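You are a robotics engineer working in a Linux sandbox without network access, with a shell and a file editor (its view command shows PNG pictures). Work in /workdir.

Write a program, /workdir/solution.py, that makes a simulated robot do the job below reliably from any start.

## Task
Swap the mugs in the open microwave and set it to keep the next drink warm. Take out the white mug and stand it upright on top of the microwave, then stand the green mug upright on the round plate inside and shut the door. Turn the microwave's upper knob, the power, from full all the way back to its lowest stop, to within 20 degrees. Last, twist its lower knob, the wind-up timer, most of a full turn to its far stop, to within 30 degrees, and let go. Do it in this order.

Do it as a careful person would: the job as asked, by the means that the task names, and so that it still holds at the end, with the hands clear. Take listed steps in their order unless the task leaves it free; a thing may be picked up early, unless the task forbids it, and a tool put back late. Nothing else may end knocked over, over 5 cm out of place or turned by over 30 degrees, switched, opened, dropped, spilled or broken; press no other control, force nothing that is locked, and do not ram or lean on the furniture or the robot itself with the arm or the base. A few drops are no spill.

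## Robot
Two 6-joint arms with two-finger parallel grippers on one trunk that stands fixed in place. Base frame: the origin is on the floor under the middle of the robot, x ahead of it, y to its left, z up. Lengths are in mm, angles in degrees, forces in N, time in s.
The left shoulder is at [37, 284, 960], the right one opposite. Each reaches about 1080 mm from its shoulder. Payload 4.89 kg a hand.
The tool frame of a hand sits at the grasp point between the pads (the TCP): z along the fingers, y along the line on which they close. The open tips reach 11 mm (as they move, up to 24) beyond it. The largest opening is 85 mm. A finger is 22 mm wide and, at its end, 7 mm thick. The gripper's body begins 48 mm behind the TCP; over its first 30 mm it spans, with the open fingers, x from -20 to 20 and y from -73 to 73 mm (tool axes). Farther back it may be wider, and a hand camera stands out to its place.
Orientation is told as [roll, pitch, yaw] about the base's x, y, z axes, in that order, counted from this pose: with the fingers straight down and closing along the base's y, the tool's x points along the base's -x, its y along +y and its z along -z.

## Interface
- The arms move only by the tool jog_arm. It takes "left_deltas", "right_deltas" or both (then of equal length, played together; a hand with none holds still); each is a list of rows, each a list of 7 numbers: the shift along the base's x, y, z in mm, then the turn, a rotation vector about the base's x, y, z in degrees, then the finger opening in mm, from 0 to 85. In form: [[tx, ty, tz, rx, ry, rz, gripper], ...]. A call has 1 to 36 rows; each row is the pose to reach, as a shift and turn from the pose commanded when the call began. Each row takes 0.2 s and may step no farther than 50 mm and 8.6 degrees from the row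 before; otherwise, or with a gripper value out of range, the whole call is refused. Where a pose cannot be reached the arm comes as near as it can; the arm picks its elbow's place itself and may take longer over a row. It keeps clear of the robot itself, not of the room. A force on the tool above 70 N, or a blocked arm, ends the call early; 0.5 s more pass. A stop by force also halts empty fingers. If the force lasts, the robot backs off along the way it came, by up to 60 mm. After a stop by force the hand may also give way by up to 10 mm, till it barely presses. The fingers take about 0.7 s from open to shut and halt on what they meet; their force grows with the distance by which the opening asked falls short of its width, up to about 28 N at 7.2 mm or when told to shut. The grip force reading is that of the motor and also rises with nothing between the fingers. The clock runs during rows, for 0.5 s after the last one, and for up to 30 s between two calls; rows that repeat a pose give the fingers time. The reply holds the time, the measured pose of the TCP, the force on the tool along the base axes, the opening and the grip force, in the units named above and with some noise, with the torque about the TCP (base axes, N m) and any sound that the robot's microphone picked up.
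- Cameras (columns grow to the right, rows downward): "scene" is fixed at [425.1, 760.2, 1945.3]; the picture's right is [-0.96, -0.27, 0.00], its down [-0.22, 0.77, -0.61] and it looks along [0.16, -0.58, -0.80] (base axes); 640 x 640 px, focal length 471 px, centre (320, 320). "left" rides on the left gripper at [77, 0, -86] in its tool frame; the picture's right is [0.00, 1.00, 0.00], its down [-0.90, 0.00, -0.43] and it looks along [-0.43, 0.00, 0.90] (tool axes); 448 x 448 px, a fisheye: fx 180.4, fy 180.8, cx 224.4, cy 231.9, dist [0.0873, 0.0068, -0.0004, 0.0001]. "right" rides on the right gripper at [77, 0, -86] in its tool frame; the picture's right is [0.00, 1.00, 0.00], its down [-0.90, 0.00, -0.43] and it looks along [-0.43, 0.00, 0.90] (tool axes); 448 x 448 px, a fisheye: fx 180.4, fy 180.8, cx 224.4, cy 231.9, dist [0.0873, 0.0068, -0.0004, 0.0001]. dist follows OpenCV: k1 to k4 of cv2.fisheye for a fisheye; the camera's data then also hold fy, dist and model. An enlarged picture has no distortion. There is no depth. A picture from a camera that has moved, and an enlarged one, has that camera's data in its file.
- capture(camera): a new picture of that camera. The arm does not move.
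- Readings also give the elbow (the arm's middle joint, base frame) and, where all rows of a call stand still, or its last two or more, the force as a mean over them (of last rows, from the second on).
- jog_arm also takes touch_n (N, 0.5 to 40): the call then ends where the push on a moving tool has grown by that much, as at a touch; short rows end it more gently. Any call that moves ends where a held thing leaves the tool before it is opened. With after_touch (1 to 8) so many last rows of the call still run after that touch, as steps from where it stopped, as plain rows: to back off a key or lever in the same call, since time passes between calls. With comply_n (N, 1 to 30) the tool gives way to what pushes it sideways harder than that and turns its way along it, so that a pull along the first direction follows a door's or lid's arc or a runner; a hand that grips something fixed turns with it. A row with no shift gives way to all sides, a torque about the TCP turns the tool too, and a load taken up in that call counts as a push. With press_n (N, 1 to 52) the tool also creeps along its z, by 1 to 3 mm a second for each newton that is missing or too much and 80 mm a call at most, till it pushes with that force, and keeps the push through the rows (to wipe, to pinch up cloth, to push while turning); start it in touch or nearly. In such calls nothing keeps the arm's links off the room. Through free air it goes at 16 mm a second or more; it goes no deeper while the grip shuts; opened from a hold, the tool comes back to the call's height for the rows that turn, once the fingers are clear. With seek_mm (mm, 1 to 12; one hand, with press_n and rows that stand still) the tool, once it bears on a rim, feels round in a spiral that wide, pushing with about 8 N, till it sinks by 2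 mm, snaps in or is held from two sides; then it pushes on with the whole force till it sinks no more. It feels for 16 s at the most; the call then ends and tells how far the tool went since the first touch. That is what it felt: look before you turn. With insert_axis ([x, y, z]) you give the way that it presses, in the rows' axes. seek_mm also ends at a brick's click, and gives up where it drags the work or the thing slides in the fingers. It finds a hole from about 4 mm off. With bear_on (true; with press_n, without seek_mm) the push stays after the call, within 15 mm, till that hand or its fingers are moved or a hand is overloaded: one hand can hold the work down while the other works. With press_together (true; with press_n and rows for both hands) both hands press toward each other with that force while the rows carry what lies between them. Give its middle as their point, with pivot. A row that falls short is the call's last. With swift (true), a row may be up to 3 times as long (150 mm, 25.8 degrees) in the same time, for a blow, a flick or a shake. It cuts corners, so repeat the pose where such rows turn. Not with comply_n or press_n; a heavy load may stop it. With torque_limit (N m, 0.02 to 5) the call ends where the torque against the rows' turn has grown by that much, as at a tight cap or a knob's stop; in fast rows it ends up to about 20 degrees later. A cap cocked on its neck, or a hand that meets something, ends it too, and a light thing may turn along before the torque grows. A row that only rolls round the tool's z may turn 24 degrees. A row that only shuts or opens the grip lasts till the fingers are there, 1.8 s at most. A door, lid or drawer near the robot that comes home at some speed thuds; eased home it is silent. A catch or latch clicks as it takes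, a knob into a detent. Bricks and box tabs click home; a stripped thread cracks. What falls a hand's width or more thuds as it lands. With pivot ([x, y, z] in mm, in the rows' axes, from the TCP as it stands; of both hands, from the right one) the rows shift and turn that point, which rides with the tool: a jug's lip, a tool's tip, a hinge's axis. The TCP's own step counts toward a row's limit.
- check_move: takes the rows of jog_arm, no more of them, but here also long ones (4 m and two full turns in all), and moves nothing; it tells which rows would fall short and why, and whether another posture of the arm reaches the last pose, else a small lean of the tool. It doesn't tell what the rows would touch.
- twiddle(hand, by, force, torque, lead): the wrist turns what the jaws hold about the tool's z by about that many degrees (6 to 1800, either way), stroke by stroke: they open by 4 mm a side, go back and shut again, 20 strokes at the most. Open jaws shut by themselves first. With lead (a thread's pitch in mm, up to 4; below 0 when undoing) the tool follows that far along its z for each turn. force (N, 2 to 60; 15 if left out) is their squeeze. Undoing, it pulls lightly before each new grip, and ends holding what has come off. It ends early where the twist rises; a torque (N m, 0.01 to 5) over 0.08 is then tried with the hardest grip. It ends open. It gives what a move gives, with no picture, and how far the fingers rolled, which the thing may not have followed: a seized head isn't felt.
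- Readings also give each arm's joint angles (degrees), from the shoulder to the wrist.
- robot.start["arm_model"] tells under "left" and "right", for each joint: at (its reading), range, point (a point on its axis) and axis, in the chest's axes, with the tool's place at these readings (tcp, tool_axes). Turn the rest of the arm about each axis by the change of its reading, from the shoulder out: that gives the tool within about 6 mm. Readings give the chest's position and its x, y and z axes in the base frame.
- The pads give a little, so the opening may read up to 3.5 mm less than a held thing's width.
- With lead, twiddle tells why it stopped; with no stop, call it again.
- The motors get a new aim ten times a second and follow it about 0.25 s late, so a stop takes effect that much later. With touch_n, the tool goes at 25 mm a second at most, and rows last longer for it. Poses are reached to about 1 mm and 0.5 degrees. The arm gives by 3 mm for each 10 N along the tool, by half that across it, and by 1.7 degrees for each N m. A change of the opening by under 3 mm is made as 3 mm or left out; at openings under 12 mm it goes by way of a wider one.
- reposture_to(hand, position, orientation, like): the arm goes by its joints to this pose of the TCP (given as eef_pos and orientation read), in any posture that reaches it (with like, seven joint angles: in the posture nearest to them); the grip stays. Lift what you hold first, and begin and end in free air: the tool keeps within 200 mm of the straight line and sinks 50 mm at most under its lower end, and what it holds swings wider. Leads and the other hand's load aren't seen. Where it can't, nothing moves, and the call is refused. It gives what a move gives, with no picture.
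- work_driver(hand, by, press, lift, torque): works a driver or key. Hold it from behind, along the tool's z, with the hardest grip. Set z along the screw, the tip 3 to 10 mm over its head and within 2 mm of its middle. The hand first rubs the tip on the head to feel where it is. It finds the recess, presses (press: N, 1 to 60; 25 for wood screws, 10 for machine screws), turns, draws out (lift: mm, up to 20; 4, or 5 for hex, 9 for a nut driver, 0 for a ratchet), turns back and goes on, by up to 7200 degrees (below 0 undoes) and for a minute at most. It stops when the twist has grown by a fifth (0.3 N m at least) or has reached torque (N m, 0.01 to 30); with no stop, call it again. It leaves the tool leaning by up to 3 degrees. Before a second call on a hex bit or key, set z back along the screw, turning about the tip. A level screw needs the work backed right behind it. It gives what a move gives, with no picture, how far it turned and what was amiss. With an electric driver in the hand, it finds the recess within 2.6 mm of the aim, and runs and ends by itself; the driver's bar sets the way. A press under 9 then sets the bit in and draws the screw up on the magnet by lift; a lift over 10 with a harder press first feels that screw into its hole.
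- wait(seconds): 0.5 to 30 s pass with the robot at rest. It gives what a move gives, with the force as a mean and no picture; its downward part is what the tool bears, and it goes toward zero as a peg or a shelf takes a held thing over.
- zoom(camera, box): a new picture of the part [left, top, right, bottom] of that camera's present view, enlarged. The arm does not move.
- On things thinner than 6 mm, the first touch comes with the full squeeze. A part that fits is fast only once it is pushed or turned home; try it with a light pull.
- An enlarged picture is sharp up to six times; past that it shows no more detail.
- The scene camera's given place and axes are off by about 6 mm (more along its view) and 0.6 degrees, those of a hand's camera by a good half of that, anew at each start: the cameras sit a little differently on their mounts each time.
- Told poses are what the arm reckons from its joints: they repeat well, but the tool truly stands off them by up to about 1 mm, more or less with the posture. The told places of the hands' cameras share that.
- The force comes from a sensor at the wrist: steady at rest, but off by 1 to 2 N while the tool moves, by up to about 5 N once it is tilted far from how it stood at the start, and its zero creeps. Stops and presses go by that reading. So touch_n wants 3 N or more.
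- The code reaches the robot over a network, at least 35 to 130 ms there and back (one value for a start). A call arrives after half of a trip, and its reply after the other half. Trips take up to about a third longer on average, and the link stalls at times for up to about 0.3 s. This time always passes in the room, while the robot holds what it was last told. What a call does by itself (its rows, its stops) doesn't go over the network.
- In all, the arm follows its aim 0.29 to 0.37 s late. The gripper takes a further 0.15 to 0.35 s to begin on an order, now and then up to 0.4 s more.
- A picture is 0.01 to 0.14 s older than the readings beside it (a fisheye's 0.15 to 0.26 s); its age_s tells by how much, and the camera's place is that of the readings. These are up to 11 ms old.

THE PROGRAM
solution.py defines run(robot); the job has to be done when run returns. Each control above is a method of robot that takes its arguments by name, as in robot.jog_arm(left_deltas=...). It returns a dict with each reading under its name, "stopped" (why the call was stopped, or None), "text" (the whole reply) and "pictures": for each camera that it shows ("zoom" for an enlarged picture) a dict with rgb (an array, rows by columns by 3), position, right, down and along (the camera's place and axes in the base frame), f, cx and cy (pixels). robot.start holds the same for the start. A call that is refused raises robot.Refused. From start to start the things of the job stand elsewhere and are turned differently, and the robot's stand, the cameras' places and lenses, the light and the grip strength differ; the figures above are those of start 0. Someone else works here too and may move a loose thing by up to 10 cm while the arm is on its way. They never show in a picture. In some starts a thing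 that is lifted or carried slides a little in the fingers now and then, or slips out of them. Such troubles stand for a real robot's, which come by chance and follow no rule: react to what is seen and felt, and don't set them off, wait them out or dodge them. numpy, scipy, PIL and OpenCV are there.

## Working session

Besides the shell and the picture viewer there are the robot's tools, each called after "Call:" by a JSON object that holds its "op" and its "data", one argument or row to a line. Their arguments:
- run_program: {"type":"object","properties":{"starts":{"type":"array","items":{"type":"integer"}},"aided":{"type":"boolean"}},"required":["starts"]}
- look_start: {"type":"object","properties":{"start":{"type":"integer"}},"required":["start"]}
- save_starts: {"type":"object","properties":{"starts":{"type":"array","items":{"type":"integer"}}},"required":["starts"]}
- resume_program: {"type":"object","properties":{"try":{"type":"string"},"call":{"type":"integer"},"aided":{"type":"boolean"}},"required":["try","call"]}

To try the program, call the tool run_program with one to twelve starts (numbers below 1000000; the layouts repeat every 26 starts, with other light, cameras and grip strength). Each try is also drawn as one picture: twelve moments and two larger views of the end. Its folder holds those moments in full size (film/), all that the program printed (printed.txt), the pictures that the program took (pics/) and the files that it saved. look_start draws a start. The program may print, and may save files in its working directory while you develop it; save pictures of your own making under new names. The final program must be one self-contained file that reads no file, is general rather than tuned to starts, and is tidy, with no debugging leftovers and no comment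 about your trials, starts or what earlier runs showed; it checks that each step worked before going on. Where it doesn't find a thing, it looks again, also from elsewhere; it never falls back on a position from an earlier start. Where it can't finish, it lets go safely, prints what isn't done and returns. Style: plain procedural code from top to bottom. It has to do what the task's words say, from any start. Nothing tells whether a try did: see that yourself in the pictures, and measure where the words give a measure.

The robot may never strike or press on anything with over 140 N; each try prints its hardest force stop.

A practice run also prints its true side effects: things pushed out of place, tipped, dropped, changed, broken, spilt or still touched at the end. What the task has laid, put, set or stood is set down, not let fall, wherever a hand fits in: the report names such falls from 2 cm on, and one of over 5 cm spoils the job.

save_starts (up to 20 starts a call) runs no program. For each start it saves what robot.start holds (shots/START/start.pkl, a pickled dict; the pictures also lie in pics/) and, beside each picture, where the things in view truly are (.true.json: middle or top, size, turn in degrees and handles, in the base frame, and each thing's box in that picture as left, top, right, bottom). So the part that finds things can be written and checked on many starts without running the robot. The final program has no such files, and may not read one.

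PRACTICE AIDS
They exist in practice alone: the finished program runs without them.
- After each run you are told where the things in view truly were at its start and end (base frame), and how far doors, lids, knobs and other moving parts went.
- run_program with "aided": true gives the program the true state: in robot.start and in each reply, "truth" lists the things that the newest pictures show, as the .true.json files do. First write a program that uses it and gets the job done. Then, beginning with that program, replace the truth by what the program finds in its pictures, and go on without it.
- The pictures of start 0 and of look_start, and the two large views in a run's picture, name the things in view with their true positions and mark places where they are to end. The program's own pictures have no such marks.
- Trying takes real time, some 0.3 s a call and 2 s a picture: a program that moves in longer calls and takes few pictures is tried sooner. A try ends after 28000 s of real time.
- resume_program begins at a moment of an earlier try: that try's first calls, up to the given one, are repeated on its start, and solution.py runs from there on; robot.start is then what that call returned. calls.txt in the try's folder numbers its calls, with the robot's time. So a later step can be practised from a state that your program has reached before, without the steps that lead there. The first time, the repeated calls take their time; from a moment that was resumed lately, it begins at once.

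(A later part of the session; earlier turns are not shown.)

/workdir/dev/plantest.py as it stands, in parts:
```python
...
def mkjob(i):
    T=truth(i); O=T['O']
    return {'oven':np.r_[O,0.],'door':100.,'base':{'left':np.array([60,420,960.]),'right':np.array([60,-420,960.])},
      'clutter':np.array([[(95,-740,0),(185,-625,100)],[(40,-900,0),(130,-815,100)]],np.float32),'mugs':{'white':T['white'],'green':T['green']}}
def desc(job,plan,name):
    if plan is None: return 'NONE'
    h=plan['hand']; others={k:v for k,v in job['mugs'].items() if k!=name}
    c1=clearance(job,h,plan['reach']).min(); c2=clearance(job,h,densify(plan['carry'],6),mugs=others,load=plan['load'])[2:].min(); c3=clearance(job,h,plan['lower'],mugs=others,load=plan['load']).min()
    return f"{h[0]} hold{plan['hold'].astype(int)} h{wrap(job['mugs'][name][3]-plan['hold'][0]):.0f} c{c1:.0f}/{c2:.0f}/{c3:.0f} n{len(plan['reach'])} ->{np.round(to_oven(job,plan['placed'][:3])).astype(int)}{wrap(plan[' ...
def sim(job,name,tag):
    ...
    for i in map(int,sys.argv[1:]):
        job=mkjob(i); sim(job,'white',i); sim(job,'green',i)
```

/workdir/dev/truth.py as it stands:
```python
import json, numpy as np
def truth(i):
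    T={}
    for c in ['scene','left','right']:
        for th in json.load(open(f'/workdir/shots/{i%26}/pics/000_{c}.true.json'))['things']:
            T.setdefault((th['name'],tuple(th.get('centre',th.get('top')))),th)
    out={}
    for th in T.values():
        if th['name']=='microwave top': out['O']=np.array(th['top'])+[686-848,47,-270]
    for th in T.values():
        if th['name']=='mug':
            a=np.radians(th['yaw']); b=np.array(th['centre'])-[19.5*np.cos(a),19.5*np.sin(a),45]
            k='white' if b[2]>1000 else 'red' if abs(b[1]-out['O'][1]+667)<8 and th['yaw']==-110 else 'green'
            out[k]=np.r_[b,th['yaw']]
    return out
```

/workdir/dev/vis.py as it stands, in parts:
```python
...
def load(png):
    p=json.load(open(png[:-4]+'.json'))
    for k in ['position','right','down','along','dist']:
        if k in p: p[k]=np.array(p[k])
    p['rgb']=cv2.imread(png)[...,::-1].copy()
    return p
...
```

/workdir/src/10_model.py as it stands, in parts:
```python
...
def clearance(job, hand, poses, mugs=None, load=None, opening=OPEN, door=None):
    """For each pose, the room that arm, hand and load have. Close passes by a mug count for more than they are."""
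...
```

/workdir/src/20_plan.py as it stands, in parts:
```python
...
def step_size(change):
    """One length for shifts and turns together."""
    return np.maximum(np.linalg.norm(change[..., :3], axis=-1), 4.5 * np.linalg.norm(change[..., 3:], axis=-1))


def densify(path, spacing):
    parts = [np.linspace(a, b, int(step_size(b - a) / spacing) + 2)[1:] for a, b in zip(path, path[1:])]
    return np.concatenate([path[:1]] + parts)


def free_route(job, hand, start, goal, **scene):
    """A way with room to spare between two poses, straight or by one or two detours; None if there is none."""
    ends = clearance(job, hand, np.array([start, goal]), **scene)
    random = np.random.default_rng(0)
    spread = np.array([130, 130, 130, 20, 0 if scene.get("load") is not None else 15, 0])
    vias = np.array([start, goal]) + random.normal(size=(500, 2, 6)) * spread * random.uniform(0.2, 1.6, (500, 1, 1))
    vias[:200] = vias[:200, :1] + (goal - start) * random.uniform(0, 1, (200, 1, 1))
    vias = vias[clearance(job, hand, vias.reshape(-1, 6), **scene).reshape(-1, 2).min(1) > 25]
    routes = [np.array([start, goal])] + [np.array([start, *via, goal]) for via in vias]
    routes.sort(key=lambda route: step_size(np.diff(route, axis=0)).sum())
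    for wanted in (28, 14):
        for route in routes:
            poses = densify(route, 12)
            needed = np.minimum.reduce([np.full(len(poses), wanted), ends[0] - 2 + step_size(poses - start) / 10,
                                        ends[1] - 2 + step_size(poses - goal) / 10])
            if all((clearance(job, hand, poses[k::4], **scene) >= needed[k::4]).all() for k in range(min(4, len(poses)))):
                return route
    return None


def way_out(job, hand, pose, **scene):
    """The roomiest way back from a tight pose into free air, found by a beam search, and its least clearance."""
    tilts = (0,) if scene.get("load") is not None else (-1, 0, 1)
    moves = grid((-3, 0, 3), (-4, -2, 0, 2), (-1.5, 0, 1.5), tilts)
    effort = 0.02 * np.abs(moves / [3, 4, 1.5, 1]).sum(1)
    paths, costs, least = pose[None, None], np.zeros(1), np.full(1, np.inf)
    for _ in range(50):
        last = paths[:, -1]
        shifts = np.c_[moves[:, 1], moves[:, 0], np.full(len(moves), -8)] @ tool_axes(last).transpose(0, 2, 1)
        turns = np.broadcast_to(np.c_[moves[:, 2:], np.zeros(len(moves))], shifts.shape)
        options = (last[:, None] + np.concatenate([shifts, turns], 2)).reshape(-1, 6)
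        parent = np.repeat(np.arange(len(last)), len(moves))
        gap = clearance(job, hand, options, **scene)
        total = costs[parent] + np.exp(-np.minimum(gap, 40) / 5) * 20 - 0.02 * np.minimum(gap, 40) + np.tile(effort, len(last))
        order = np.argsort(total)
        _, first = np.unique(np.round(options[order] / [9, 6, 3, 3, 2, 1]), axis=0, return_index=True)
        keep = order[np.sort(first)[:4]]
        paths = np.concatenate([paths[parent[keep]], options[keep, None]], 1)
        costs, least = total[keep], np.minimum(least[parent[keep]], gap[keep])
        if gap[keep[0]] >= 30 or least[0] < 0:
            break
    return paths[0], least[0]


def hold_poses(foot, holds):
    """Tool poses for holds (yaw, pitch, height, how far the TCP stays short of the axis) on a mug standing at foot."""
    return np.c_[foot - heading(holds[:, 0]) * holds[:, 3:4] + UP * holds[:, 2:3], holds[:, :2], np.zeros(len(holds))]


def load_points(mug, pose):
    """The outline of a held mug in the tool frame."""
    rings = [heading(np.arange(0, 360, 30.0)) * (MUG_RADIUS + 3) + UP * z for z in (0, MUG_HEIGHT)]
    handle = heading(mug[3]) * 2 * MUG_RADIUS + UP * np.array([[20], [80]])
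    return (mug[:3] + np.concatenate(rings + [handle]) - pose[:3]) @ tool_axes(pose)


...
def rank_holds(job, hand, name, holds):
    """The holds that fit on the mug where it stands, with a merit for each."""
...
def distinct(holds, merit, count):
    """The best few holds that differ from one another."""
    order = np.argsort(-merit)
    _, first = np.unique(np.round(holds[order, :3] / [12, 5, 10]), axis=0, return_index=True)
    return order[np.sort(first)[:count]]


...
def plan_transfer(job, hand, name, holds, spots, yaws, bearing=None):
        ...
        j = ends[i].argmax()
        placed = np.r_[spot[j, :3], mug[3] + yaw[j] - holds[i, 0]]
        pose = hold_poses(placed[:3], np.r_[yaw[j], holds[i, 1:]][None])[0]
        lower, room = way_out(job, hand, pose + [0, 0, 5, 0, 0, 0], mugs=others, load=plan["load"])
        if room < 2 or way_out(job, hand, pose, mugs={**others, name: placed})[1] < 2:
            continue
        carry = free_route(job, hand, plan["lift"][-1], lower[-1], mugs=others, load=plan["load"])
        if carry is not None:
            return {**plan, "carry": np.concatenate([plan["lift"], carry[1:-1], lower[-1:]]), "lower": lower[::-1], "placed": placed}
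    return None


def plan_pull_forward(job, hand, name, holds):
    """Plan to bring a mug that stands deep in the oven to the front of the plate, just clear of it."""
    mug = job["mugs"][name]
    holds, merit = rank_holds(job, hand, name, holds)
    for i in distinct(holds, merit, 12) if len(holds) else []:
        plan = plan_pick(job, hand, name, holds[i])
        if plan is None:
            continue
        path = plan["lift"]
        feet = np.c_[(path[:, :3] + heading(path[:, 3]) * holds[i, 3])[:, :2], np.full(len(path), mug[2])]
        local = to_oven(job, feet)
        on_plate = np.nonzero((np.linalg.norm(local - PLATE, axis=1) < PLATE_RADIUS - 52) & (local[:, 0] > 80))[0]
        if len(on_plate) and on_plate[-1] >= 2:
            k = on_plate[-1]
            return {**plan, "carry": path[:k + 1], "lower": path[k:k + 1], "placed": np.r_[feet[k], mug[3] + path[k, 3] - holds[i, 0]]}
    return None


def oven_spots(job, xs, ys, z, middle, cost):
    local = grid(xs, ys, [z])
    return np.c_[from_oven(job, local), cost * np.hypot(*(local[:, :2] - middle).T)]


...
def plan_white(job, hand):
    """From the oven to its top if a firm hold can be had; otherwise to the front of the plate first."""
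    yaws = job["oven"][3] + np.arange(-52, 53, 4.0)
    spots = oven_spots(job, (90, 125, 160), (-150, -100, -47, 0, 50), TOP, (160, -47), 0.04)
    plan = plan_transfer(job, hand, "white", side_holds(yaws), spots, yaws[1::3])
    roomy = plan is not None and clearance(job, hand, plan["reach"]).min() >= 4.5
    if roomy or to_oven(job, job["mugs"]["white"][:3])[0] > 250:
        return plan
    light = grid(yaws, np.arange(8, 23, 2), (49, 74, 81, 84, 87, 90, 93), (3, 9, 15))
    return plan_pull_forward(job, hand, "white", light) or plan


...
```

View /workdir/dev/m1.png

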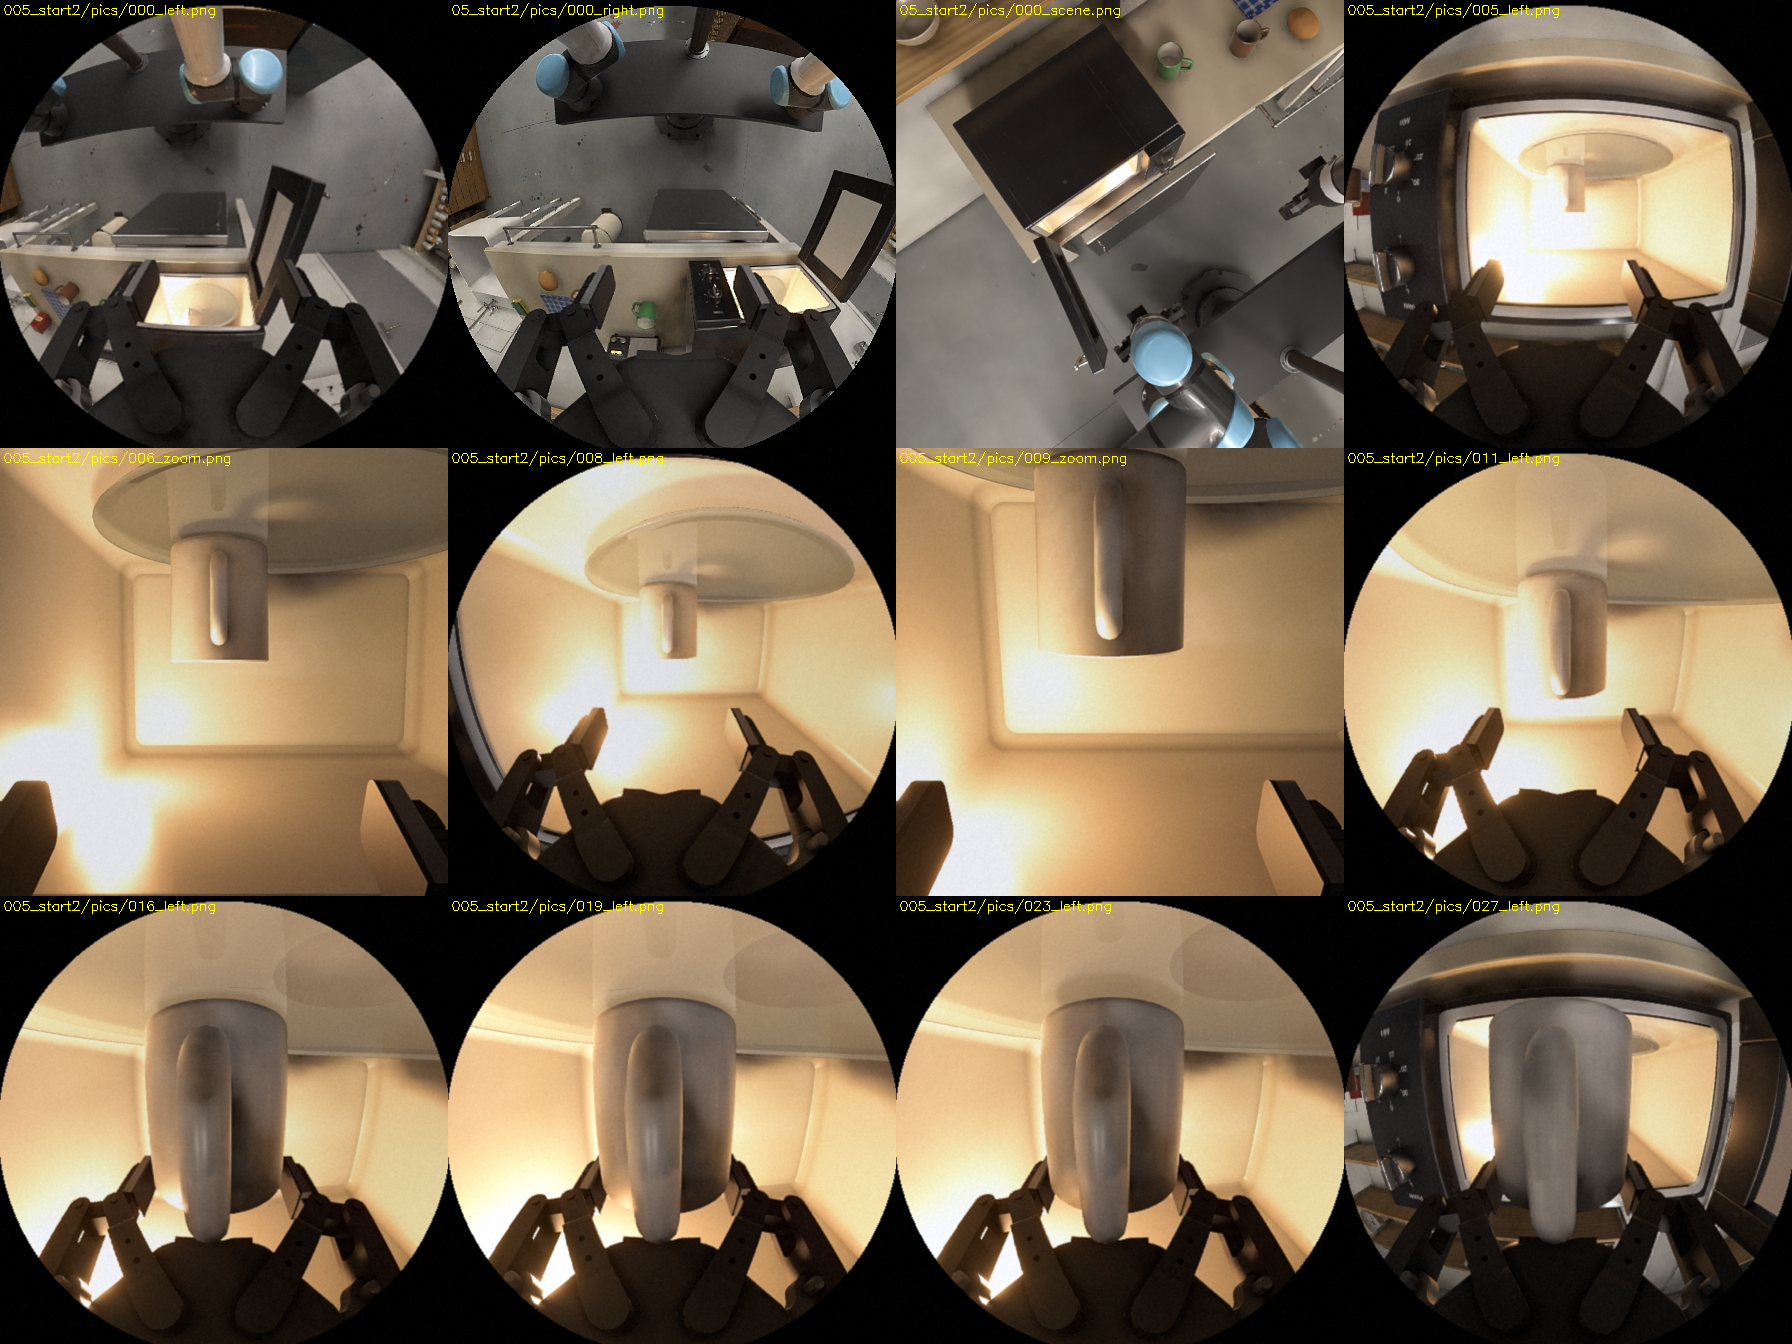

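```bash
cd /workdir; export OMP_NUM_THREADS=1; cat > dev/t2.py <<'E'
import pickle,sys,numpy as np
sys.path.insert(0,'dev'); from truth import truth
for i in range(40):
    s=pickle.load(open(f'shots/{i}/start.pkl','rb'))
    print(i,truth(i)['O'][:2],s['left_eef_pos'],s['left_orientation'],s['right_eef_pos'],s['right_orientation'],s['left_joint angles'][0],s['right_joint angles'][0], s['chest position'])
print(s.keys()); print(s['arm_model']['left']); print(s['pictures']['left'].keys())
E
python dev/t2.py; cat runs/008_start2/printed.txt | tail -30 | cut -c1-400
```

```text
0 [686. 247.] [303.6, 242.2, 1450.5] [0.0, 0.1, -0.1] [375.6, -97.3, 1425.0] [0.0, 0.0, 0.0] 9.7 28.4 [0.1, 0.0, 960.0]
1 [686. 447.] [314.2, 355.2, 1425.1] [0.0, 0.0, 0.0] [512.8, -281.9, 1229.4] [0.0, 0.0, 0.0] -16.4 0.5 [-0.0, -0.1, 959.9]
2 [686. 247.] [351.6, 318.2, 1425.6] [0.0, -0.1, -0.1] [378.9, -84.0, 1424.6] [0.0, 0.0, -0.1] -6.5 29.7 [-0.0, -0.1, 960.0]
3 [686. 247.] [337.9, 189.9, 1425.4] [0.0, -0.1, -0.1] [373.7, -105.5, 1424.8] [0.0, 0.0, -0.1] 17.8 27.6 [-0.0, -0.0, 960.0]
4 [536. 297.] [280.0, 268.0, 1465.7] [0.0, 0.0, 0.0] [512.7, -281.9, 1229.4] [0.0, 0.0, 0.0] 4.5 0.5 [0.3, -0.1, 960.0]
5 [ 586. -253.] [512.6, 282.0, 1229.6] [0.0, 0.0, 0.1] [272.4, -387.5, 1424.7] [0.1, 0.0, 0.2] 0.5 -30.0 [0.1, -0.1, 960.1]
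6 [686. 447.] [249.2, 297.7, 1424.7] [0.0, 0.0, 0.0] [512.9, -281.8, 1229.2] [0.0, 0.0, 0.0] -3.6 0.5 [0.1, -0.0, 960.1]
7 [736. 497.] [287.0, 377.7, 1447.6] [0.0, 0.0, 0.0] [512.5, -282.3, 1228.9] [0.0, 0.1, 0.0] -25.0 0.5 [0.0, -0.1, 960.0]
8 [536. 297.] [351.6, 318.5, 1425.3] [0.0, 0.0, -0.1] [386.4, -38.8, 1424.4] [0.0, 0.0, 0.0] -6.5 34.0 [0.0, -0.2, 960.0]
9 [686. 247.] [336.1, 193.8, 1424.7] [0.0, 0.1, 0.0] [380.2, -76.2, 1424.6] [0.0, 0.0, 0.0] 17.2 30.5 [0.0, 0.0, 959.8]
10 [486. 347.] [300.1, 367.2, 1425.3] [0.0, 0.0, 0.0] [512.8, -281.8, 1229.7] [0.0, 0.0, 0.0] -20.7 0.5 [-0.1, -0.1, 960.1]
11 [ 635. -103.] [387.7, 14.0, 1424.5] [0.0, 0.0, 0.0] [300.1, -246.7, 1424.1] [0.0, 0.1, -0.2] 36.2 8.9 [0.1, 0.0, 960.0]
12 [ 635. -103.] [386.5, 38.5, 1424.2] [0.2, 0.0, 0.1] [353.8, -316.1, 1424.8] [0.0, 0.0, -0.1] 34.0 -5.9 [-0.1, 0.1, 959.9]
13 [686. 247.] [340.7, 186.0, 1445.5] [0.0, 0.0, -0.1] [371.2, -112.4, 1424.8] [0.0, 0.0, 0.0] 18.3 26.8 [0.0, -0.2, 959.9]
14 [686. 247.] [300.2, 245.8, 1424.8] [0.0, 0.0, 0.0] [379.2, -83.4, 1424.7] [0.0, 0.0, 0.0] 9.1 29.7 [-0.1, -0.1, 960.0]
15 [686. 247.] [310.3, 233.2, 1424.8] [0.0, 0.0, -0.1] [387.3, -20.3, 1425.0] [0.0, 0.0, 0.0] 11.3 35.7 [0.1, 0.1, 959.8]
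16 [686. 247.] [310.9, 232.1, 1450.2] [0.0, 0.0, 0.0] [377.7, -86.3, 1424.8] [0.0, 0.0, 0.0] 11.5 29.5 [0.1, -0.1, 960.1]
17 [686. 247.] [300.9, 244.7, 1425.3] [0.0, 0.0, -0.1] [375.3, -98.8, 1424.8] [0.0, 0.0, 0.0] 9.3 28.2 [-0.1, -0.2, 959.9]
18 [536. 297.] [325.5, 345.2, 1425.5] [0.1, -0.1, 0.0] [387.5, -19.7, 1424.7] [0.0, 0.0, 0.0] -13.4 35.7 [0.0, -0.2, 960.1]
19 [686. 247.] [329.0, 206.2, 1425.1] [0.0, 0.0, 0.0] [383.3, -59.5, 1424.6] [0.0, 0.0, 0.0] 15.5 32.1 [0.0, 0.2, 960.2]
20 [536. 297.] [298.8, 368.4, 1425.5] [0.0, -0.2, 0.0] [513.1, -282.0, 1229.7] [0.0, 0.0, 0.0] -21.1 0.5 [-0.1, -0.1, 960.0]
21 [686. 247.] [309.2, 235.0, 1425.6] [0.0, 0.0, 0.1] [375.2, -97.3, 1424.9] [0.0, 0.0, 0.0] 11.0 28.4 [0.1, -0.1, 960.1]
22 [736. 397.] [355.0, 313.7, 1424.1] [-0.1, 0.2, 0.0] [513.1, -282.7, 1229.5] [-0.1, -0.1, 0.0] -5.6 0.5 [0.0, -0.1, 959.9]
23 [686. 247.] [322.0, 217.2, 1425.2] [0.0, 0.0, -0.1] [374.3, -103.5, 1425.0] [0.0, 0.0, 0.0] 13.9 27.8 [0.1, -0.1, 960.2]
24 [686. 447.] [262.8, 395.2, 1450.7] [0.0, 0.0, 0.0] [512.7, -282.0, 1229.3] [0.0, 0.0, 0.0] -33.9 0.5 [-0.0, -0.3, 960.0]
25 [586. 347.] [336.5, 335.1, 1424.4] [0.0, 0.0, 0.0] [512.7, -282.2, 1229.2] [0.0, 0.1, 0.0] -10.5 0.5 [0.0, 0.0, 959.9]
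26 [686. 247.] [315.4, 225.7, 1425.1] [0.0, 0.0, 0.0] [384.6, -53.7, 1425.2] [0.0, -0.1, -0.1] 12.5 32.6 [0.1, 0.0, 959.9]
27 [686. 447.] [277.5, 384.4, 1425.3] [0.0, -0.1, 0.1] [512.3, -281.8, 1229.3] [0.0, 0.0, 0.0] -28.2 0.5 [0.0, -0.2, 959.8]
28 [686. 247.] [312.4, 230.3, 1425.0] [0.0, 0.0, 0.0] [380.0, -78.3, 1425.6] [0.1, -0.2, 0.0] 11.8 30.3 [-0.0, -0.1, 960.0]
29 [686. 247.] [304.4, 240.5, 1425.1] [0.0, 0.0, 0.0] [372.2, -108.1, 1424.9] [0.0, 0.0, 0.0] 10.1 27.3 [0.0, -0.1, 959.9]
30 [536. 297.] [310.0, 359.3, 1425.8] [0.1, -0.2, 0.1] [512.5, -281.6, 1229.2] [0.0, 0.0, 0.1] -17.7 0.5 [0.2, -0.1, 959.9]
31 [ 586. -253.] [512.4, 281.8, 1229.5] [0.0, 0.1, 0.0] [292.0, -374.4, 1463.3] [0.0, -0.1, 0.1] 0.5 -23.5 [0.0, -0.2, 960.2]
32 [686. 447.] [246.2, 299.0, 1424.9] [-0.2, -0.1, 0.0] [512.8, -282.1, 1229.6] [0.0, 0.0, 0.0] -4.3 0.5 [0.1, 0.0, 959.9]
33 [736. 497.] [322.3, 347.8, 1425.1] [0.0, 0.0, 0.0] [512.6, -281.9, 1229.7] [0.0, 0.0, 0.0] -14.1 0.5 [0.0, -0.1, 960.0]
34 [536. 297.] [300.6, 245.3, 1425.3] [0.0, 0.0, 0.0] [386.8, -8.5, 1425.2] [0.0, -0.1, 0.0] 9.1 36.8 [0.1, 0.1, 960.1]
35 [686. 247.] [330.3, 203.6, 1425.2] [0.0, 0.0, 0.0] [374.4, -100.1, 1424.9] [0.0, -0.1, 0.0] 15.9 28.1 [0.0, -0.2, 960.0]
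36 [486. 347.] [316.1, 352.9, 1425.0] [-0.2, 0.0, 0.1] [513.0, -282.6, 1230.0] [-0.1, -0.1, 0.0] -16.0 0.5 [0.2, 0.0, 960.0]
37 [ 635. -103.] [387.8, 21.6, 1425.0] [0.0, 0.0, -0.1] [309.5, -233.3, 1425.3] [0.0, -0.1, -0.1] 35.5 11.4 [-0.1, 0.1, 960.0]
38 [ 635. -103.] [387.9, 5.5, 1424.0] [-0.1, -0.1, 0.0] [331.5, -339.2, 1424.7] [0.0, 0.1, -0.1] 36.9 -11.6 [-0.2, 0.1, 960.0]
39 [686. 247.] [339.1, 189.5, 1425.0] [0.0, 0.0, -0.1] [381.7, -71.0, 1424.8] [0.0, 0.0, -0.1] 17.8 30.9 [-0.1, 0.0, 960.1]
dict_keys(['stopped', 'text', 'time', 'left_eef_pos', 'left_orientation', 'left_contact_force', 'left_moment', 'left_gripper_width', 'left_grasp_force', 'left_joint angles', 'left_elbow', 'right_eef_pos', 'right_orientation', 'right_contact_force', 'right_moment', 'right_gripper_width', 'right_grasp_force', 'right_joint angles', 'right_elbow', 'chest position', 'chest axes', 'head pan, tilt', 'pictures', 'arm_model'])
{'at': [17.84, -4.7, 0.0, 48.38, 43.69, 90.0, 17.81], 'range': [[-170.0, 170.0], [-95.0, 112.0], [0.0, 0.0], [2.0, 164.0], [-66.0, 273.0], [-170.0, 170.0], [-175.0, 175.0]], 'point': [[60.0, 420.0, 0.0], [17.7, 288.6, 0.0], [17.7, 288.6, 0.0], [24.7, 424.0, 423.6], [282.4, 341.0, 707.0], [243.5, 220.2, 707.0], [338.7, 189.5, 607.1]], 'axis': [[0.0, 0.0, -1.0], [0.3064, 0.9519, 0.0], [0.0, 0.0, 0.0], [0.3064, 0.9519, 0.0], [-0.3064, -0.9519, 0.0], [0.9519, -0.3064, 0.0001], [-0.0001, 0.0001, 1.0]], 'slides': [False, False, False, False, False, False, False], 'tcp': [338.7, 189.5, 465.0], 'tool_axes': [[-1.0, 0.0006, -0.0001], [0.0006, 1.0, -0.0001], [0.0001, -0.0001, -1.0]]}
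dict_keys(['position', 'right', 'down', 'along', 'f', 'cx', 'cy', 'fy', 'dist', 'model', 'age_s', 'rgb'])
left to [ 600  190 1130] -> [599.4, 190.3, 1130.1] [16.5, 11.9, 0.0, 128.8, 220.6, 106.1, 2.8] stop None F [-3.8, -0.6, 4.4] M [-0.01, 0.62, 0.22] w 85.1 t 44.8 []
left to [ 845  180 1113] -> [845.1, 180.1, 1113.2] [10.8, 37.0, 0.0, 91.1, 207.8, 100.7, 1.8] stop None F [-3.5, -1.1, 4.7] M [0.0, 0.66, 0.27] w 85.1 t 48.1 []
left to [ 845  180 1113] -> [846.1, 179.9, 1112.3] [10.8, 37.2, 0.0, 91.0, 207.9, 100.7, 1.8] stop None F [-4.2, -1.1, 4.7] M [0.01, 0.63, 0.28] w 85.1 t 57.3 []
left to [ 866  180 1131] -> [865.9, 180.6, 1131.5] [10.3, 37.7, 0.0, 86.7, 204.1, 100.1, 2.4] stop None F [-3.9, -0.7, 4.3] M [-0.03, 0.56, 0.21] w 85.1 t 59.5 []
left to [ 866  180 1131] -> [866.2, 180.5, 1130.1] [10.4, 37.8, 0.0, 86.6, 204.2, 100.3, 1.7] stop None F [-4.0, -0.7, 4.6] M [0.0, 0.64, 0.22] w 85.1 t 66.8 []
left to [ 870  180 1138] -> [869.7, 179.5, 1138.4] [10.4, 37.6, 0.0, 85.5, 202.8, 100.3, 1.7] stop None F [-3.8, -0.3, 4.4] M [-0.02, 0.62, 0.16] w 85.1 t 68.8 []
left to [ 870  180 1138] -> [869.4, 180.3, 1137.1] [10.3, 37.8, 0.0, 85.7, 203.6, 100.2, 1.9] stop None F [-3.5, -0.2, 4.3] M [0.0, 0.6, 0.16] w 85.1 t 82.8 []
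left to [ 870  180 1120] -> [870.8, 179.6, 1119.9] [10.3, 37.8, 0.0, 86.1, 200.6, 100.1, 2.4] stop None F [-3.6, -0.4, 4.5] M [0.0, 0.59, 0.16] w 85.1 t 84.8 []
left to [ 870  180 1120] -> [870.8, 180.3, 1119.5] [10.2, 37.8, 0.0, 86.2, 200.6, 100.0, 2.5] stop None F [-3.6, -0.3, 4.4] M [0.02, 0.58, 0.16] w 85.1 t 94.1 []
left to [ 850  180 1118] -> [849.2, 180.0, 1117.4] [10.6, 34.5, 0.0, 90.1, 198.5, 100.3, 2.7] stop None F [-3.0, -0.6, 4.4] M [0.02, 0.58, 0.19] w 85.1 t 96.3 []
left to [ 850  180 1118] -> [849.3, 180.5, 1117.9] [10.5, 34.4, 0.0, 90.2, 198.3, 100.0, 3.0] stop None F [-3.7, -0.6, 3.8] M [0.0, 0.46, 0.2] w 85.1 t 121.6 []
left to [ 850  180 1132] -> [850.0, 179.8, 1131.7] [10.6, 36.2, 0.0, 89.6, 205.9, 100.4, 1.7] stop None F [-3.9, -0.5, 4.9] M [0.01, 0.66, 0.18] w 85.1 t 123.6 []
left to [ 850  180 1132] -> [850.0, 180.0, 1132.7] [10.6, 35.8, 0.0, 89.5, 204.7, 100.5, 1.8] stop None F [-3.1, -0.6, 4.5] M [-0.02, 0.62, 0.2] w 85.1 t 134.7 []
left to [ 790  180 1115] -> [789.7, 179.9, 1114.8] [11.6, 26.8, 0.0, 100.1, 196.4, 100.7, 4.0] stop None F [-3.1, -0.2, 4.3] M [0.01, 0.51, 0.13] w 85.1 t 137.3 []
left to [ 790  180 1115] -> [788.8, 179.7, 1117.2] [11.6, 26.4, 0.0, 100.0, 195.8, 100.7, 4.2] stop None F [-3.0, -0.9, 4.6] M [0.03, 0.56, 0.21] w 85.1 t 148.3 []
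left to [ 600  190 1130] -> [600.2, 190.8, 1128.9] [16.5, 11.7, 0.0, 128.7, 219.6, 106.3, 3.0] stop None F [-3.6, -0.8, 4.3] M [0.01, 0.61, 0.24] w 85.1 t 151.1 []
left to [ 500  190 1400] -> [499.7, 189.9, 1400.3] [21.0, -19.2, 0.0, 98.1, 137.0, 108.5, 11.0] stop None F [-2.8, -0.6, 3.0] M [0.04, 0.23, 0.14] w 85.1 t 153.4 []
right to [ 700 -600 1300] -> [699.5, -599.7, 1299.6] [-39.4, -0.4, 0.0, 96.8, 149.6, 56.6, -22.6] stop None F [-2.1, 0.0, -0.1] M [0.07, -0.12, 0.01] w 85.1 t 156.3 []
right to [ 960 -620 1200] -> [959.8, -619.9, 1201.1] [-28.1, 42.6, 0.0, 66.3, 187.5, 62.1, -5.2] stop None F [-2.1, -1.1, -0.6] M [0.1, -0.06, 0.16] w 85.1 t 159.2 []
right to [ 960 -620 1130] -> [960.0, -620.5, 1129.5] [-27.9, 46.8, 0.0, 70.3, 196.2, 62.8, -5.2] stop None F [-1.4, -0.8, -0.4] M [0.09, 0.0, 0.12] w 85.1 t 160.9 []
right to [ 960 -620 1130] -> [960.1, -619.6, 1129.2] [-28.0, 46.7, 0.0, 70.3, 195.6, 62.3, -5.2] stop None F [-1.7, -0.9, -1.0] M [0.09, -0.1, 0.12] w 85.1 t 176.6 []
right to [ 760 -600 1300] -> [759.8, -599.9, 1299.9] [-35.0, 7.7, 0.0, 88.5, 151.2, 60.2, -19.3] stop None F [-1.6, -0.2, -0.2] M [0.08, -0.08, 0.02] w 85.1 t 179.8 []
deep low HIT [860.3, 179.8, 1113.7] [1.0, -79.9, -0.9] [10.5, 38.6, 0.0, 88.2, 206.5, 100.4, 1.7] [-0.3  0.6 -0.2] ['the left forearm leant on something, up to 10 N']
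deep mid HIT [877.7, 179.7, 1131.8] [-3.1, -80.0, 3.1] [10.2, 39.0, 0.0, 84.3, 203.1, 100.0, 2.3] [0.1 0.2 0.3] ['the left forearm leant on something, up to 4 N']
deep high HIT [896.1, 179.8, 1139.1] [1.0, -79.9, -0.9] [9.9, 40.4, 0.0, 80.3, 200.5, 99.9, 1.6] [-0.1 -0.3 -0.1] ['the left forearm leant on something, up to 4 N']
deep p13 HIT [886.1, 179.4, 1120.7] [-0.4, -76.8, 0.4] [10.1, 39.4, 0.0, 83.0, 199.0, 99.8, 2.4] [ 0.4  0.  -0.3] ['the left forearm leant on something, up to 4 N']
deep p16 free to [899.8, 179.5, 1118.5]
up box HIT [850.6, 180.1, 1151.2] [0.3, -80.6, -0.3] [10.6, 34.9, 0.0, 88.7, 204.0, 100.5, 1.7] [ 0.7  0.3 -3.2] []
up p20 HIT [790.6, 179.9, 1133.1] [0.1, -70.5, -0.2] [11.6, 25.6, 0.0, 99.1, 194.9, 100.8, 3.8] [ 1.1  0.6 -6.1] []
counter HIT [960.6, -621.1, 1101.9] [-0.7, -80.3, 0.5] [-28.0, 48.8, 0.0, 71.1, 199.0, 62.8, -5.2] [-0.2  0.   0. ] ['the right forearm leant on something, up to 4 N']
```

```bash
cd /workdir; export OMP_NUM_THREADS=1 OPENBLAS_NUM_THREADS=1; python - <<'E'
s=open('src/20_plan.py').read()
a=s.index('def free_route'); b=s.index('def way_out')
s=s[:a]+'''def free_route(job, hand, start, goal, **scene):
    """A way with room to spare between two poses, by trees grown from both ends; None if there is none."""
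    ends = clearance(job, hand, np.array([start, goal]), **scene)

    def advance(a, b, wanted):
        poses = densify(np.array([a, b]), 14)
        needed = np.minimum(ends[0] - 2 + step_size(poses - start) / 10, ends[1] - 2 + step_size(poses - goal) / 10)
        blocked = np.nonzero(clearance(job, hand, poses, **scene) < np.minimum(needed, wanted))[0]
        return poses[max(blocked[0] - 2, 0)] if len(blocked) else b

    random = np.random.default_rng(0)
    spread = np.array([130, 130, 130, 20, 0 if scene.get("load") is not None else 15, 0])
    trees, target = [[start[None]], [goal[None]]], goal
    for count in range(400):
        wanted = 30 if count < 150 else 14
        for tree in trees[::-1] if count % 2 else trees:
            branch = tree[step_size(np.array([branch[-1] for branch in tree]) - target).argmin()]
            target = advance(branch[-1], target, wanted)
            tree.append(np.vstack([branch, target]))
        if np.array_equal(trees[0][-1][-1], trees[1][-1][-1]):
            break
        target = start + (goal - start) * random.uniform() + random.normal(size=6) * spread * random.uniform(0.2, 1.6)
    else:
        return None
    route = np.concatenate([trees[0][-1], trees[1][-1][-2::-1]])
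    for _ in range(2):
        stops = densify(route[::-1], 70)
        kept = [0]
        while kept[-1] < len(stops) - 1:
            ahead = range(len(stops) - 1, kept[-1], -1)
            kept.append(next((i for i in ahead if np.array_equal(advance(stops[kept[-1]], stops[i], wanted), stops[i])), ahead[-1]))
        route = stops[kept]
    return route


'''+s[b:]
s=s.replace('4.5 * np.linalg.norm','6 * np.linalg.norm')
a=s.index('def plan_pull_forward'); b=s.index('def oven_spots')
s=s[:a]+'''def plan_pull_forward(job, hand, name, holds, spots):
    """Plan to bring a mug that stands deep in the oven to one of the spots on the plate, just clear of it."""
    mug = job["mugs"][name]
    holds, merit = rank_holds(job, hand, name, holds)
    spot = np.repeat(spots, 5, axis=0)
    turn = np.tile([-20.0, -10.0, 0.0, 10.0, 20.0], len(spots))
    best, best_merit = None, -np.inf
    for i in distinct(holds, merit, 8) if len(holds) else []:
        pose = hold_poses(mug[:3], holds[i:i + 1])[0]
        reach, room = way_out(job, hand, pose)
        load = load_points(mug, pose)
        ends = hold_poses(spot[:, :3], holds[i] + turn[:, None] * [1, 0, 0, 0])
        paths = np.linspace(pose, ends, 12, axis=1) + np.r_[0, 0, 5, 0, 0, 0]
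        rooms = clearance(job, hand, paths.reshape(-1, 6), mugs={}, load=load).reshape(len(paths), -1).min(1)
        rooms = np.minimum(rooms, room)
        merits = merit[i] + 8 * np.log(np.clip(rooms, 0.1, 6)) - spot[:, 3] - 0.03 * np.abs(turn)
        j = merits.argmax()
        if rooms[j] > 2 and merits[j] > best_merit:
            best, best_merit = {"hand": hand, "hold": holds[i], "load": load, "reach": reach[::-1], "lift": paths[j, :1],
                                "lower": paths[j], "carry": paths[j, :1], "placed": np.r_[spot[j, :3], mug[3] + turn[j]]}, merits[j]
    return best


'''+s[b:]
s=s.replace('''    return plan_pull_forward(job, hand, "white", light) or plan
''','''    front = oven_spots(job, (80, 95, 110), (-25, 0, 25), PLATE[2], (80, 0), 0.1)
    return plan_pull_forward(job, hand, "white", light, front) or plan
''')
s=s.replace('''"carry": np.concatenate([plan["lift"], carry[1:-1], lower[-1:]]),''','''"carry": carry,''')
open('src/20_plan.py','w').write(s)
t=open('dev/plantest.py').read()
t=t.replace("c2=clearance(job,h,densify(plan['carry'],6),mugs=others,load=plan['load'])[2:].min()","c2=clearance(job,h,np.r_[plan['lift'][-1:],plan['lift'][2:],densify(plan['carry'],6)],mugs=others,load=plan['load']).min()")
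t=t.replace("n{len(plan['reach'])}","n{len(plan['reach'])}/{len(plan['carry'])}")
t=t.replace("job=mkjob(i); sim(job,'white',i); sim","job=mkjob(i); sim(job,'white',i); job['mugs']['white'][:3]=job['oven'][:3]+[160,-47,270]; sim")
open('dev/plantest.py','w').write(t)
E
(python dev/plantest.py 0 1 2 3 4 5 6 7 8 9 10 11 12 > dev/o1.txt &  python dev/plantest.py 13 14 15 16 17 18 19 20 21 22 23 24 25 > dev/o2.txt; wait); cat dev/o1.txt dev/o2.txt
```

```text
0 white [686. 247.] [119.  -4.] 36 OK l hold[16 25 62  1] h20 c7/11/8 n9/4 ->[ 90 -47 270]32 0.9s
0 green [686. 247.] [ 143. -549.] 45 OK r hold[60 70 70  1] h-15 c10/22/8 n8/2 ->[  20 -420    0]15 | l hold[20 25 62  1] h-5 c8/19/8 n9/5 ->[118   0  52]15 1.5s
1 white [686. 447.] [174.  50.] 5 OK l hold[24 16 81  1] h-19 c11/10/8 n16/5 ->[ 90 -47 270]-19 0.9s
1 green [686. 447.] [ 205. -405.] -98 OK l hold[55 19 84  1] h-153 c5/17/8 n8/4 ->[133   0  52]-143 1.4s
2 white [686. 247.] [190. -52.] 180 OK l hold[ 4 14 90 15] h176 c11/8/8 n15/1 ->[80  0 52]-170 | l hold[12 22 84  1] h178 c11/12/8 n9/4 ->[160 -47 270]-170 2.2s
2 green [686. 247.] [ 222. -434.] -136 OK r hold[ 0 70 70  1] h-136 c10/22/8 n8/2 ->[  20 -420    0]-36 | l hold[15 25 62  1] h-51 c7/19/8 n9/3 ->[118   0  52]-31 1.4s
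3 white [686. 247.] [120. -24.] -89 OK l hold[24 14 90  3] h-113 c11/8/8 n10/1 ->[80  0 52]-89 | l hold[12 19 49  1] h-101 c10/15/8 n8/4 ->[ 90 -47 270]-101 2.3s
3 green [686. 247.] [ 266. -474.] 135 OK r hold[80 40 62  1] h55 c5/21/8 n10/3 ->[  20 -420    0]15 | l hold[20 25 62  1] h-5 c8/19/8 n9/5 ->[118   0  52]15 1.5s
4 white [536. 297.] [110.  20.] -172 OK l hold[20 22 84  1] h168 c11/4/8 n10/4 ->[160 -47 270]-168 0.8s
4 green [536. 297.] [  18. -399.] -95 OK l hold[ 0 25 45  1] h-95 c5/16/8 n9/3 ->[133   0  52]-80 1.2s
5 white [ 586. -253.] [160. -55.] -147 OK r hold[-28  14  90   3] h-119 c11/7/7 n16/1 ->[80  0 52]-137 | r hold[32 25 81  1] h-169 c10/5/8 n11/4 ->[160 -47 270]-133 1.9s
5 green [ 586. -253.] [ 215. -355.] -55 OK r hold[10 25 62  1] h-65 c8/17/8 n9/4 ->[118   0  52]-55 1.4s
6 white [686. 447.] [70.  6.] 18 OK l hold[12 31 62  1] h6 c5/14/8 n9/4 ->[160 -47 270]18 0.9s
6 green [686. 447.] [ 100. -489.] 14 OK l hold[10 25 68  1] h4 c11/17/6 n9/4 ->[118   0  52]14 1.4s
7 white [736. 497.] [131.  35.] -17 OK l hold[16 22 74  1] h-33 c11/7/8 n9/4 ->[160 -47 270]-21 0.8s
7 green [736. 497.] [ 255. -537.] 167 OK l hold[ 0 22 84  1] h167 c10/15/3 n10/4 ->[118   0  52]172 1.0s
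8 white [536. 297.] [ 95. -36.] -81 OK l hold[12 25 45  1] h-93 c5/14/8 n9/4 ->[ 90 -47 270]-81 1.4s
8 green [536. 297.] [ 356. -482.] -74 OK r hold[-40  40  62   1] h-34 c5/21/8 n10/2 ->[  20 -380    0]16 | l hold[15 25 62  1] h1 c7/18/8 n9/4 ->[118   0  52]16 1.5s
9 white [686. 247.] [140. -34.] -43 OK l hold[ 8 22 74  1] h-51 c11/9/8 n10/4 ->[160 -47 270]-39 0.8s
9 green [686. 247.] [ 103. -386.] 114 OK r hold[60 40 62  1] h54 c5/21/8 n10/2 ->[  20 -420    0]14 | l hold[20 25 62  1] h-6 c8/19/8 n9/5 ->[118   0  52]14 1.5s
10 white [486. 347.] [ 88. -10.] 34 OK l hold[12 31 62  1] h22 c5/9/8 n10/4 ->[160 -47 270]34 0.9s
10 green [486. 347.] [ 110. -442.] 37 OK l hold[25 25 68  1] h12 c11/15/6 n9/4 ->[118   0  52]22 1.1s
11 white [ 635. -103.] [190. -30.] 32 OK r hold[-16  14  90  15] h48 c3/3/3 n15/1 ->[80  0 52]32 | r hold[ 0 31 62  1] h32 c5/13/8 n9/4 ->[160 -47 270]32 1.5s
11 green [ 635. -103.] [ 338. -532.] -81 OK r hold[-40  25  68   1] h-41 c11/18/7 n9/4 ->[118   0  52]-51 1.1s
12 white [ 635. -103.] [180.  37.] -156 OK r hold[-4 16 87 15] h-152 c11/7/7 n14/1 ->[80  0 52]-156 | r hold[ 0 22 84  1] h-156 c10/12/8 n9/4 ->[160 -47 270]-156 1.9s
12 green [ 635. -103.] [ 179. -346.] -5 OK r hold[35 25 68  1] h-40 c11/15/7 n9/4 ->[118   0  52]-50 1.2s
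13 white [686. 247.] [171. -32.] 171 OK l hold[ 8 16 87 15] h163 c11/8/8 n12/1 ->[80  0 52]171 | l hold[12 22 84  1] h159 c11/12/8 n9/4 ->[160 -47 270]171 2.7s
13 green [686. 247.] [ 309. -484.] 75 OK r hold[20 50 62  1] h55 c9/22/8 n10/2 ->[  20 -420    0]15 | l hold[20 25 62  1] h-5 c8/19/8 n9/5 ->[118   0  52]15 1.5s
14 white [686. 247.] [151.  99.] -93 OK l hold[40 14 90 15] h-133 c11/6/6 n17/1 ->[80  0 52]-93 | l hold[12 16 49  1] h-105 c7/17/8 n8/3 ->[ 90 -47 270]-105 1.6s
14 green [686. 247.] [ 190. -321.] -139 OK r hold[80 70 62  1] h141 c7/15/8 n10/2 ->[  20 -460    0]41 | l hold[20 25 62  1] h21 c8/19/8 n9/5 ->[118   0  52]41 1.5s
15 white [686. 247.] [190. -56.] 103 OK l hold[ 0 12 93  3] h103 c7/8/8 n17/1 ->[80  0 52]113 | l hold[16 25 45  1] h97 c5/15/8 n9/4 ->[ 90 -47 270]109 1.6s
15 green [686. 247.] [ 110. -389.] 5 OK l hold[35 25 62  1] h-30 c8/16/8 n9/4 ->[118   0  52]-10 1.1s
16 white [686. 247.] [195. -15.] -89 OK l hold[12 12 93  9] h-101 c5/8/8 n17/1 ->[80  0 52]-89 | l hold[12 19 49  1] h-101 c10/15/8 n8/4 ->[ 90 -47 270]-101 1.2s
16 green [686. 247.] [ 339. -499.] 167 OK r hold[-30  50  70   1] h-163 c10/22/8 n9/2 ->[  20 -420    0]-63 | l hold[-10  25  62   1] h-53 c8/19/8 n9/3 ->[118   0  52]-33 1.5s
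17 white [686. 247.] [134. -60.] 87 OK l hold[ 4 14 74 15] h83 c10/8/8 n10/1 ->[80  0 52]97 | l hold[36 28 62  1] h61 c7/10/8 n11/4 ->[160 -47 270]97 2.8s
17 green [686. 247.] [ 251. -450.] -18 OK r hold[-40  50  62   1] h22 c9/22/8 n10/3 ->[  20 -420    0]-18 | l hold[20 25 62  1] h-38 c8/15/8 n9/3 ->[118   0  52]-18 1.7s
18 white [536. 297.] [148.  23.] -138 OK l hold[20 19 84  1] h-158 c5/7/8 n12/4 ->[160 -47 270]-134 0.8s
18 green [536. 297.] [ 199. -519.] -152 OK l hold[15 19 84  1] h-167 c2/12/8 n9/5 ->[133   0  52]-152 2.2s
19 white [686. 247.] [74. 43.] -78 OK l hold[24 19 49  1] h-102 c9/17/8 n8/4 ->[ 90 -47 270]-102 0.8s
19 green [686. 247.] [ 199. -473.] -35 OK r hold[-80  70  62   1] h45 c7/22/8 n10/2 ->[  20 -420    0]-15 | l hold[20 25 62  1] h-35 c8/15/8 n9/3 ->[118   0  52]-15 1.5s
20 white [536. 297.] [145.  49.] -23 OK l hold[28 22 68  1] h-51 c9/10/8 n12/4 ->[ 90 -47 270]-39 0.9s
20 green [536. 297.] [ 113. -406.] -100 OK l hold[55 19 84  1] h-155 c5/14/8 n9/6 ->[133   0  52]-140 1.8s
21 white [686. 247.] [128.  15.] 116 OK l hold[36 20 74 15] h80 c11/8/8 n11/1 ->[80  0 52]116 | l hold[20 25 45  1] h96 c5/15/8 n9/4 ->[ 90 -47 270]108 2.7s
21 green [686. 247.] [  35. -488.] 122 OK l hold[25 25 45  1] h97 c5/19/8 n9/3 ->[133   0  52]117 1.1s
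22 white [736. 397.] [150.  76.] -11 OK l hold[32 19 74  1] h-43 c9/9/8 n13/4 ->[ 90 -47 270]-43 0.9s
22 green [736. 397.] [ 202. -368.] -47 OK r hold[10 40 62  1] h-57 c5/21/8 n10/2 ->[  20 -420    0]-7 | l hold[15 25 62  1] h-22 c7/14/8 n9/3 ->[118   0  52]-7 1.6s
23 white [686. 247.] [ 95. -48.] -4 OK l hold[ 4 31 62  1] h-8 c5/6/8 n10/4 ->[160 -47 270]-8 1.0s
23 green [686. 247.] [  67. -408.] 179 OK l hold[10 19 84  1] h169 c8/14/8 n8/4 ->[133   0  52]-176 1.1s
24 white [686. 447.] [200.   2.] -88 OK l hold[16 10 93  3] h-104 c11/8/8 n20/1 ->[80  0 52]-88 | l hold[ 8 22 45  1] h-96 c11/18/8 n9/4 ->[ 90 -47 270]-96 1.7s
24 green [686. 447.] [ 157. -382.] 33 OK l hold[45 25 68  1] h-12 c10/15/6 n9/4 ->[118   0  52]-2 1.3s
25 white [586. 347.] [138.  64.] -131 OK l hold[28 19 84  1] h-159 c5/6/8 n12/4 ->[160 -47 270]-135 0.8s
25 green [586. 347.] [  27. -421.] -130 OK l hold[-35  25  45   1] h-95 c5/15/8 n9/3 ->[133   0  52]-85 1.1s
```

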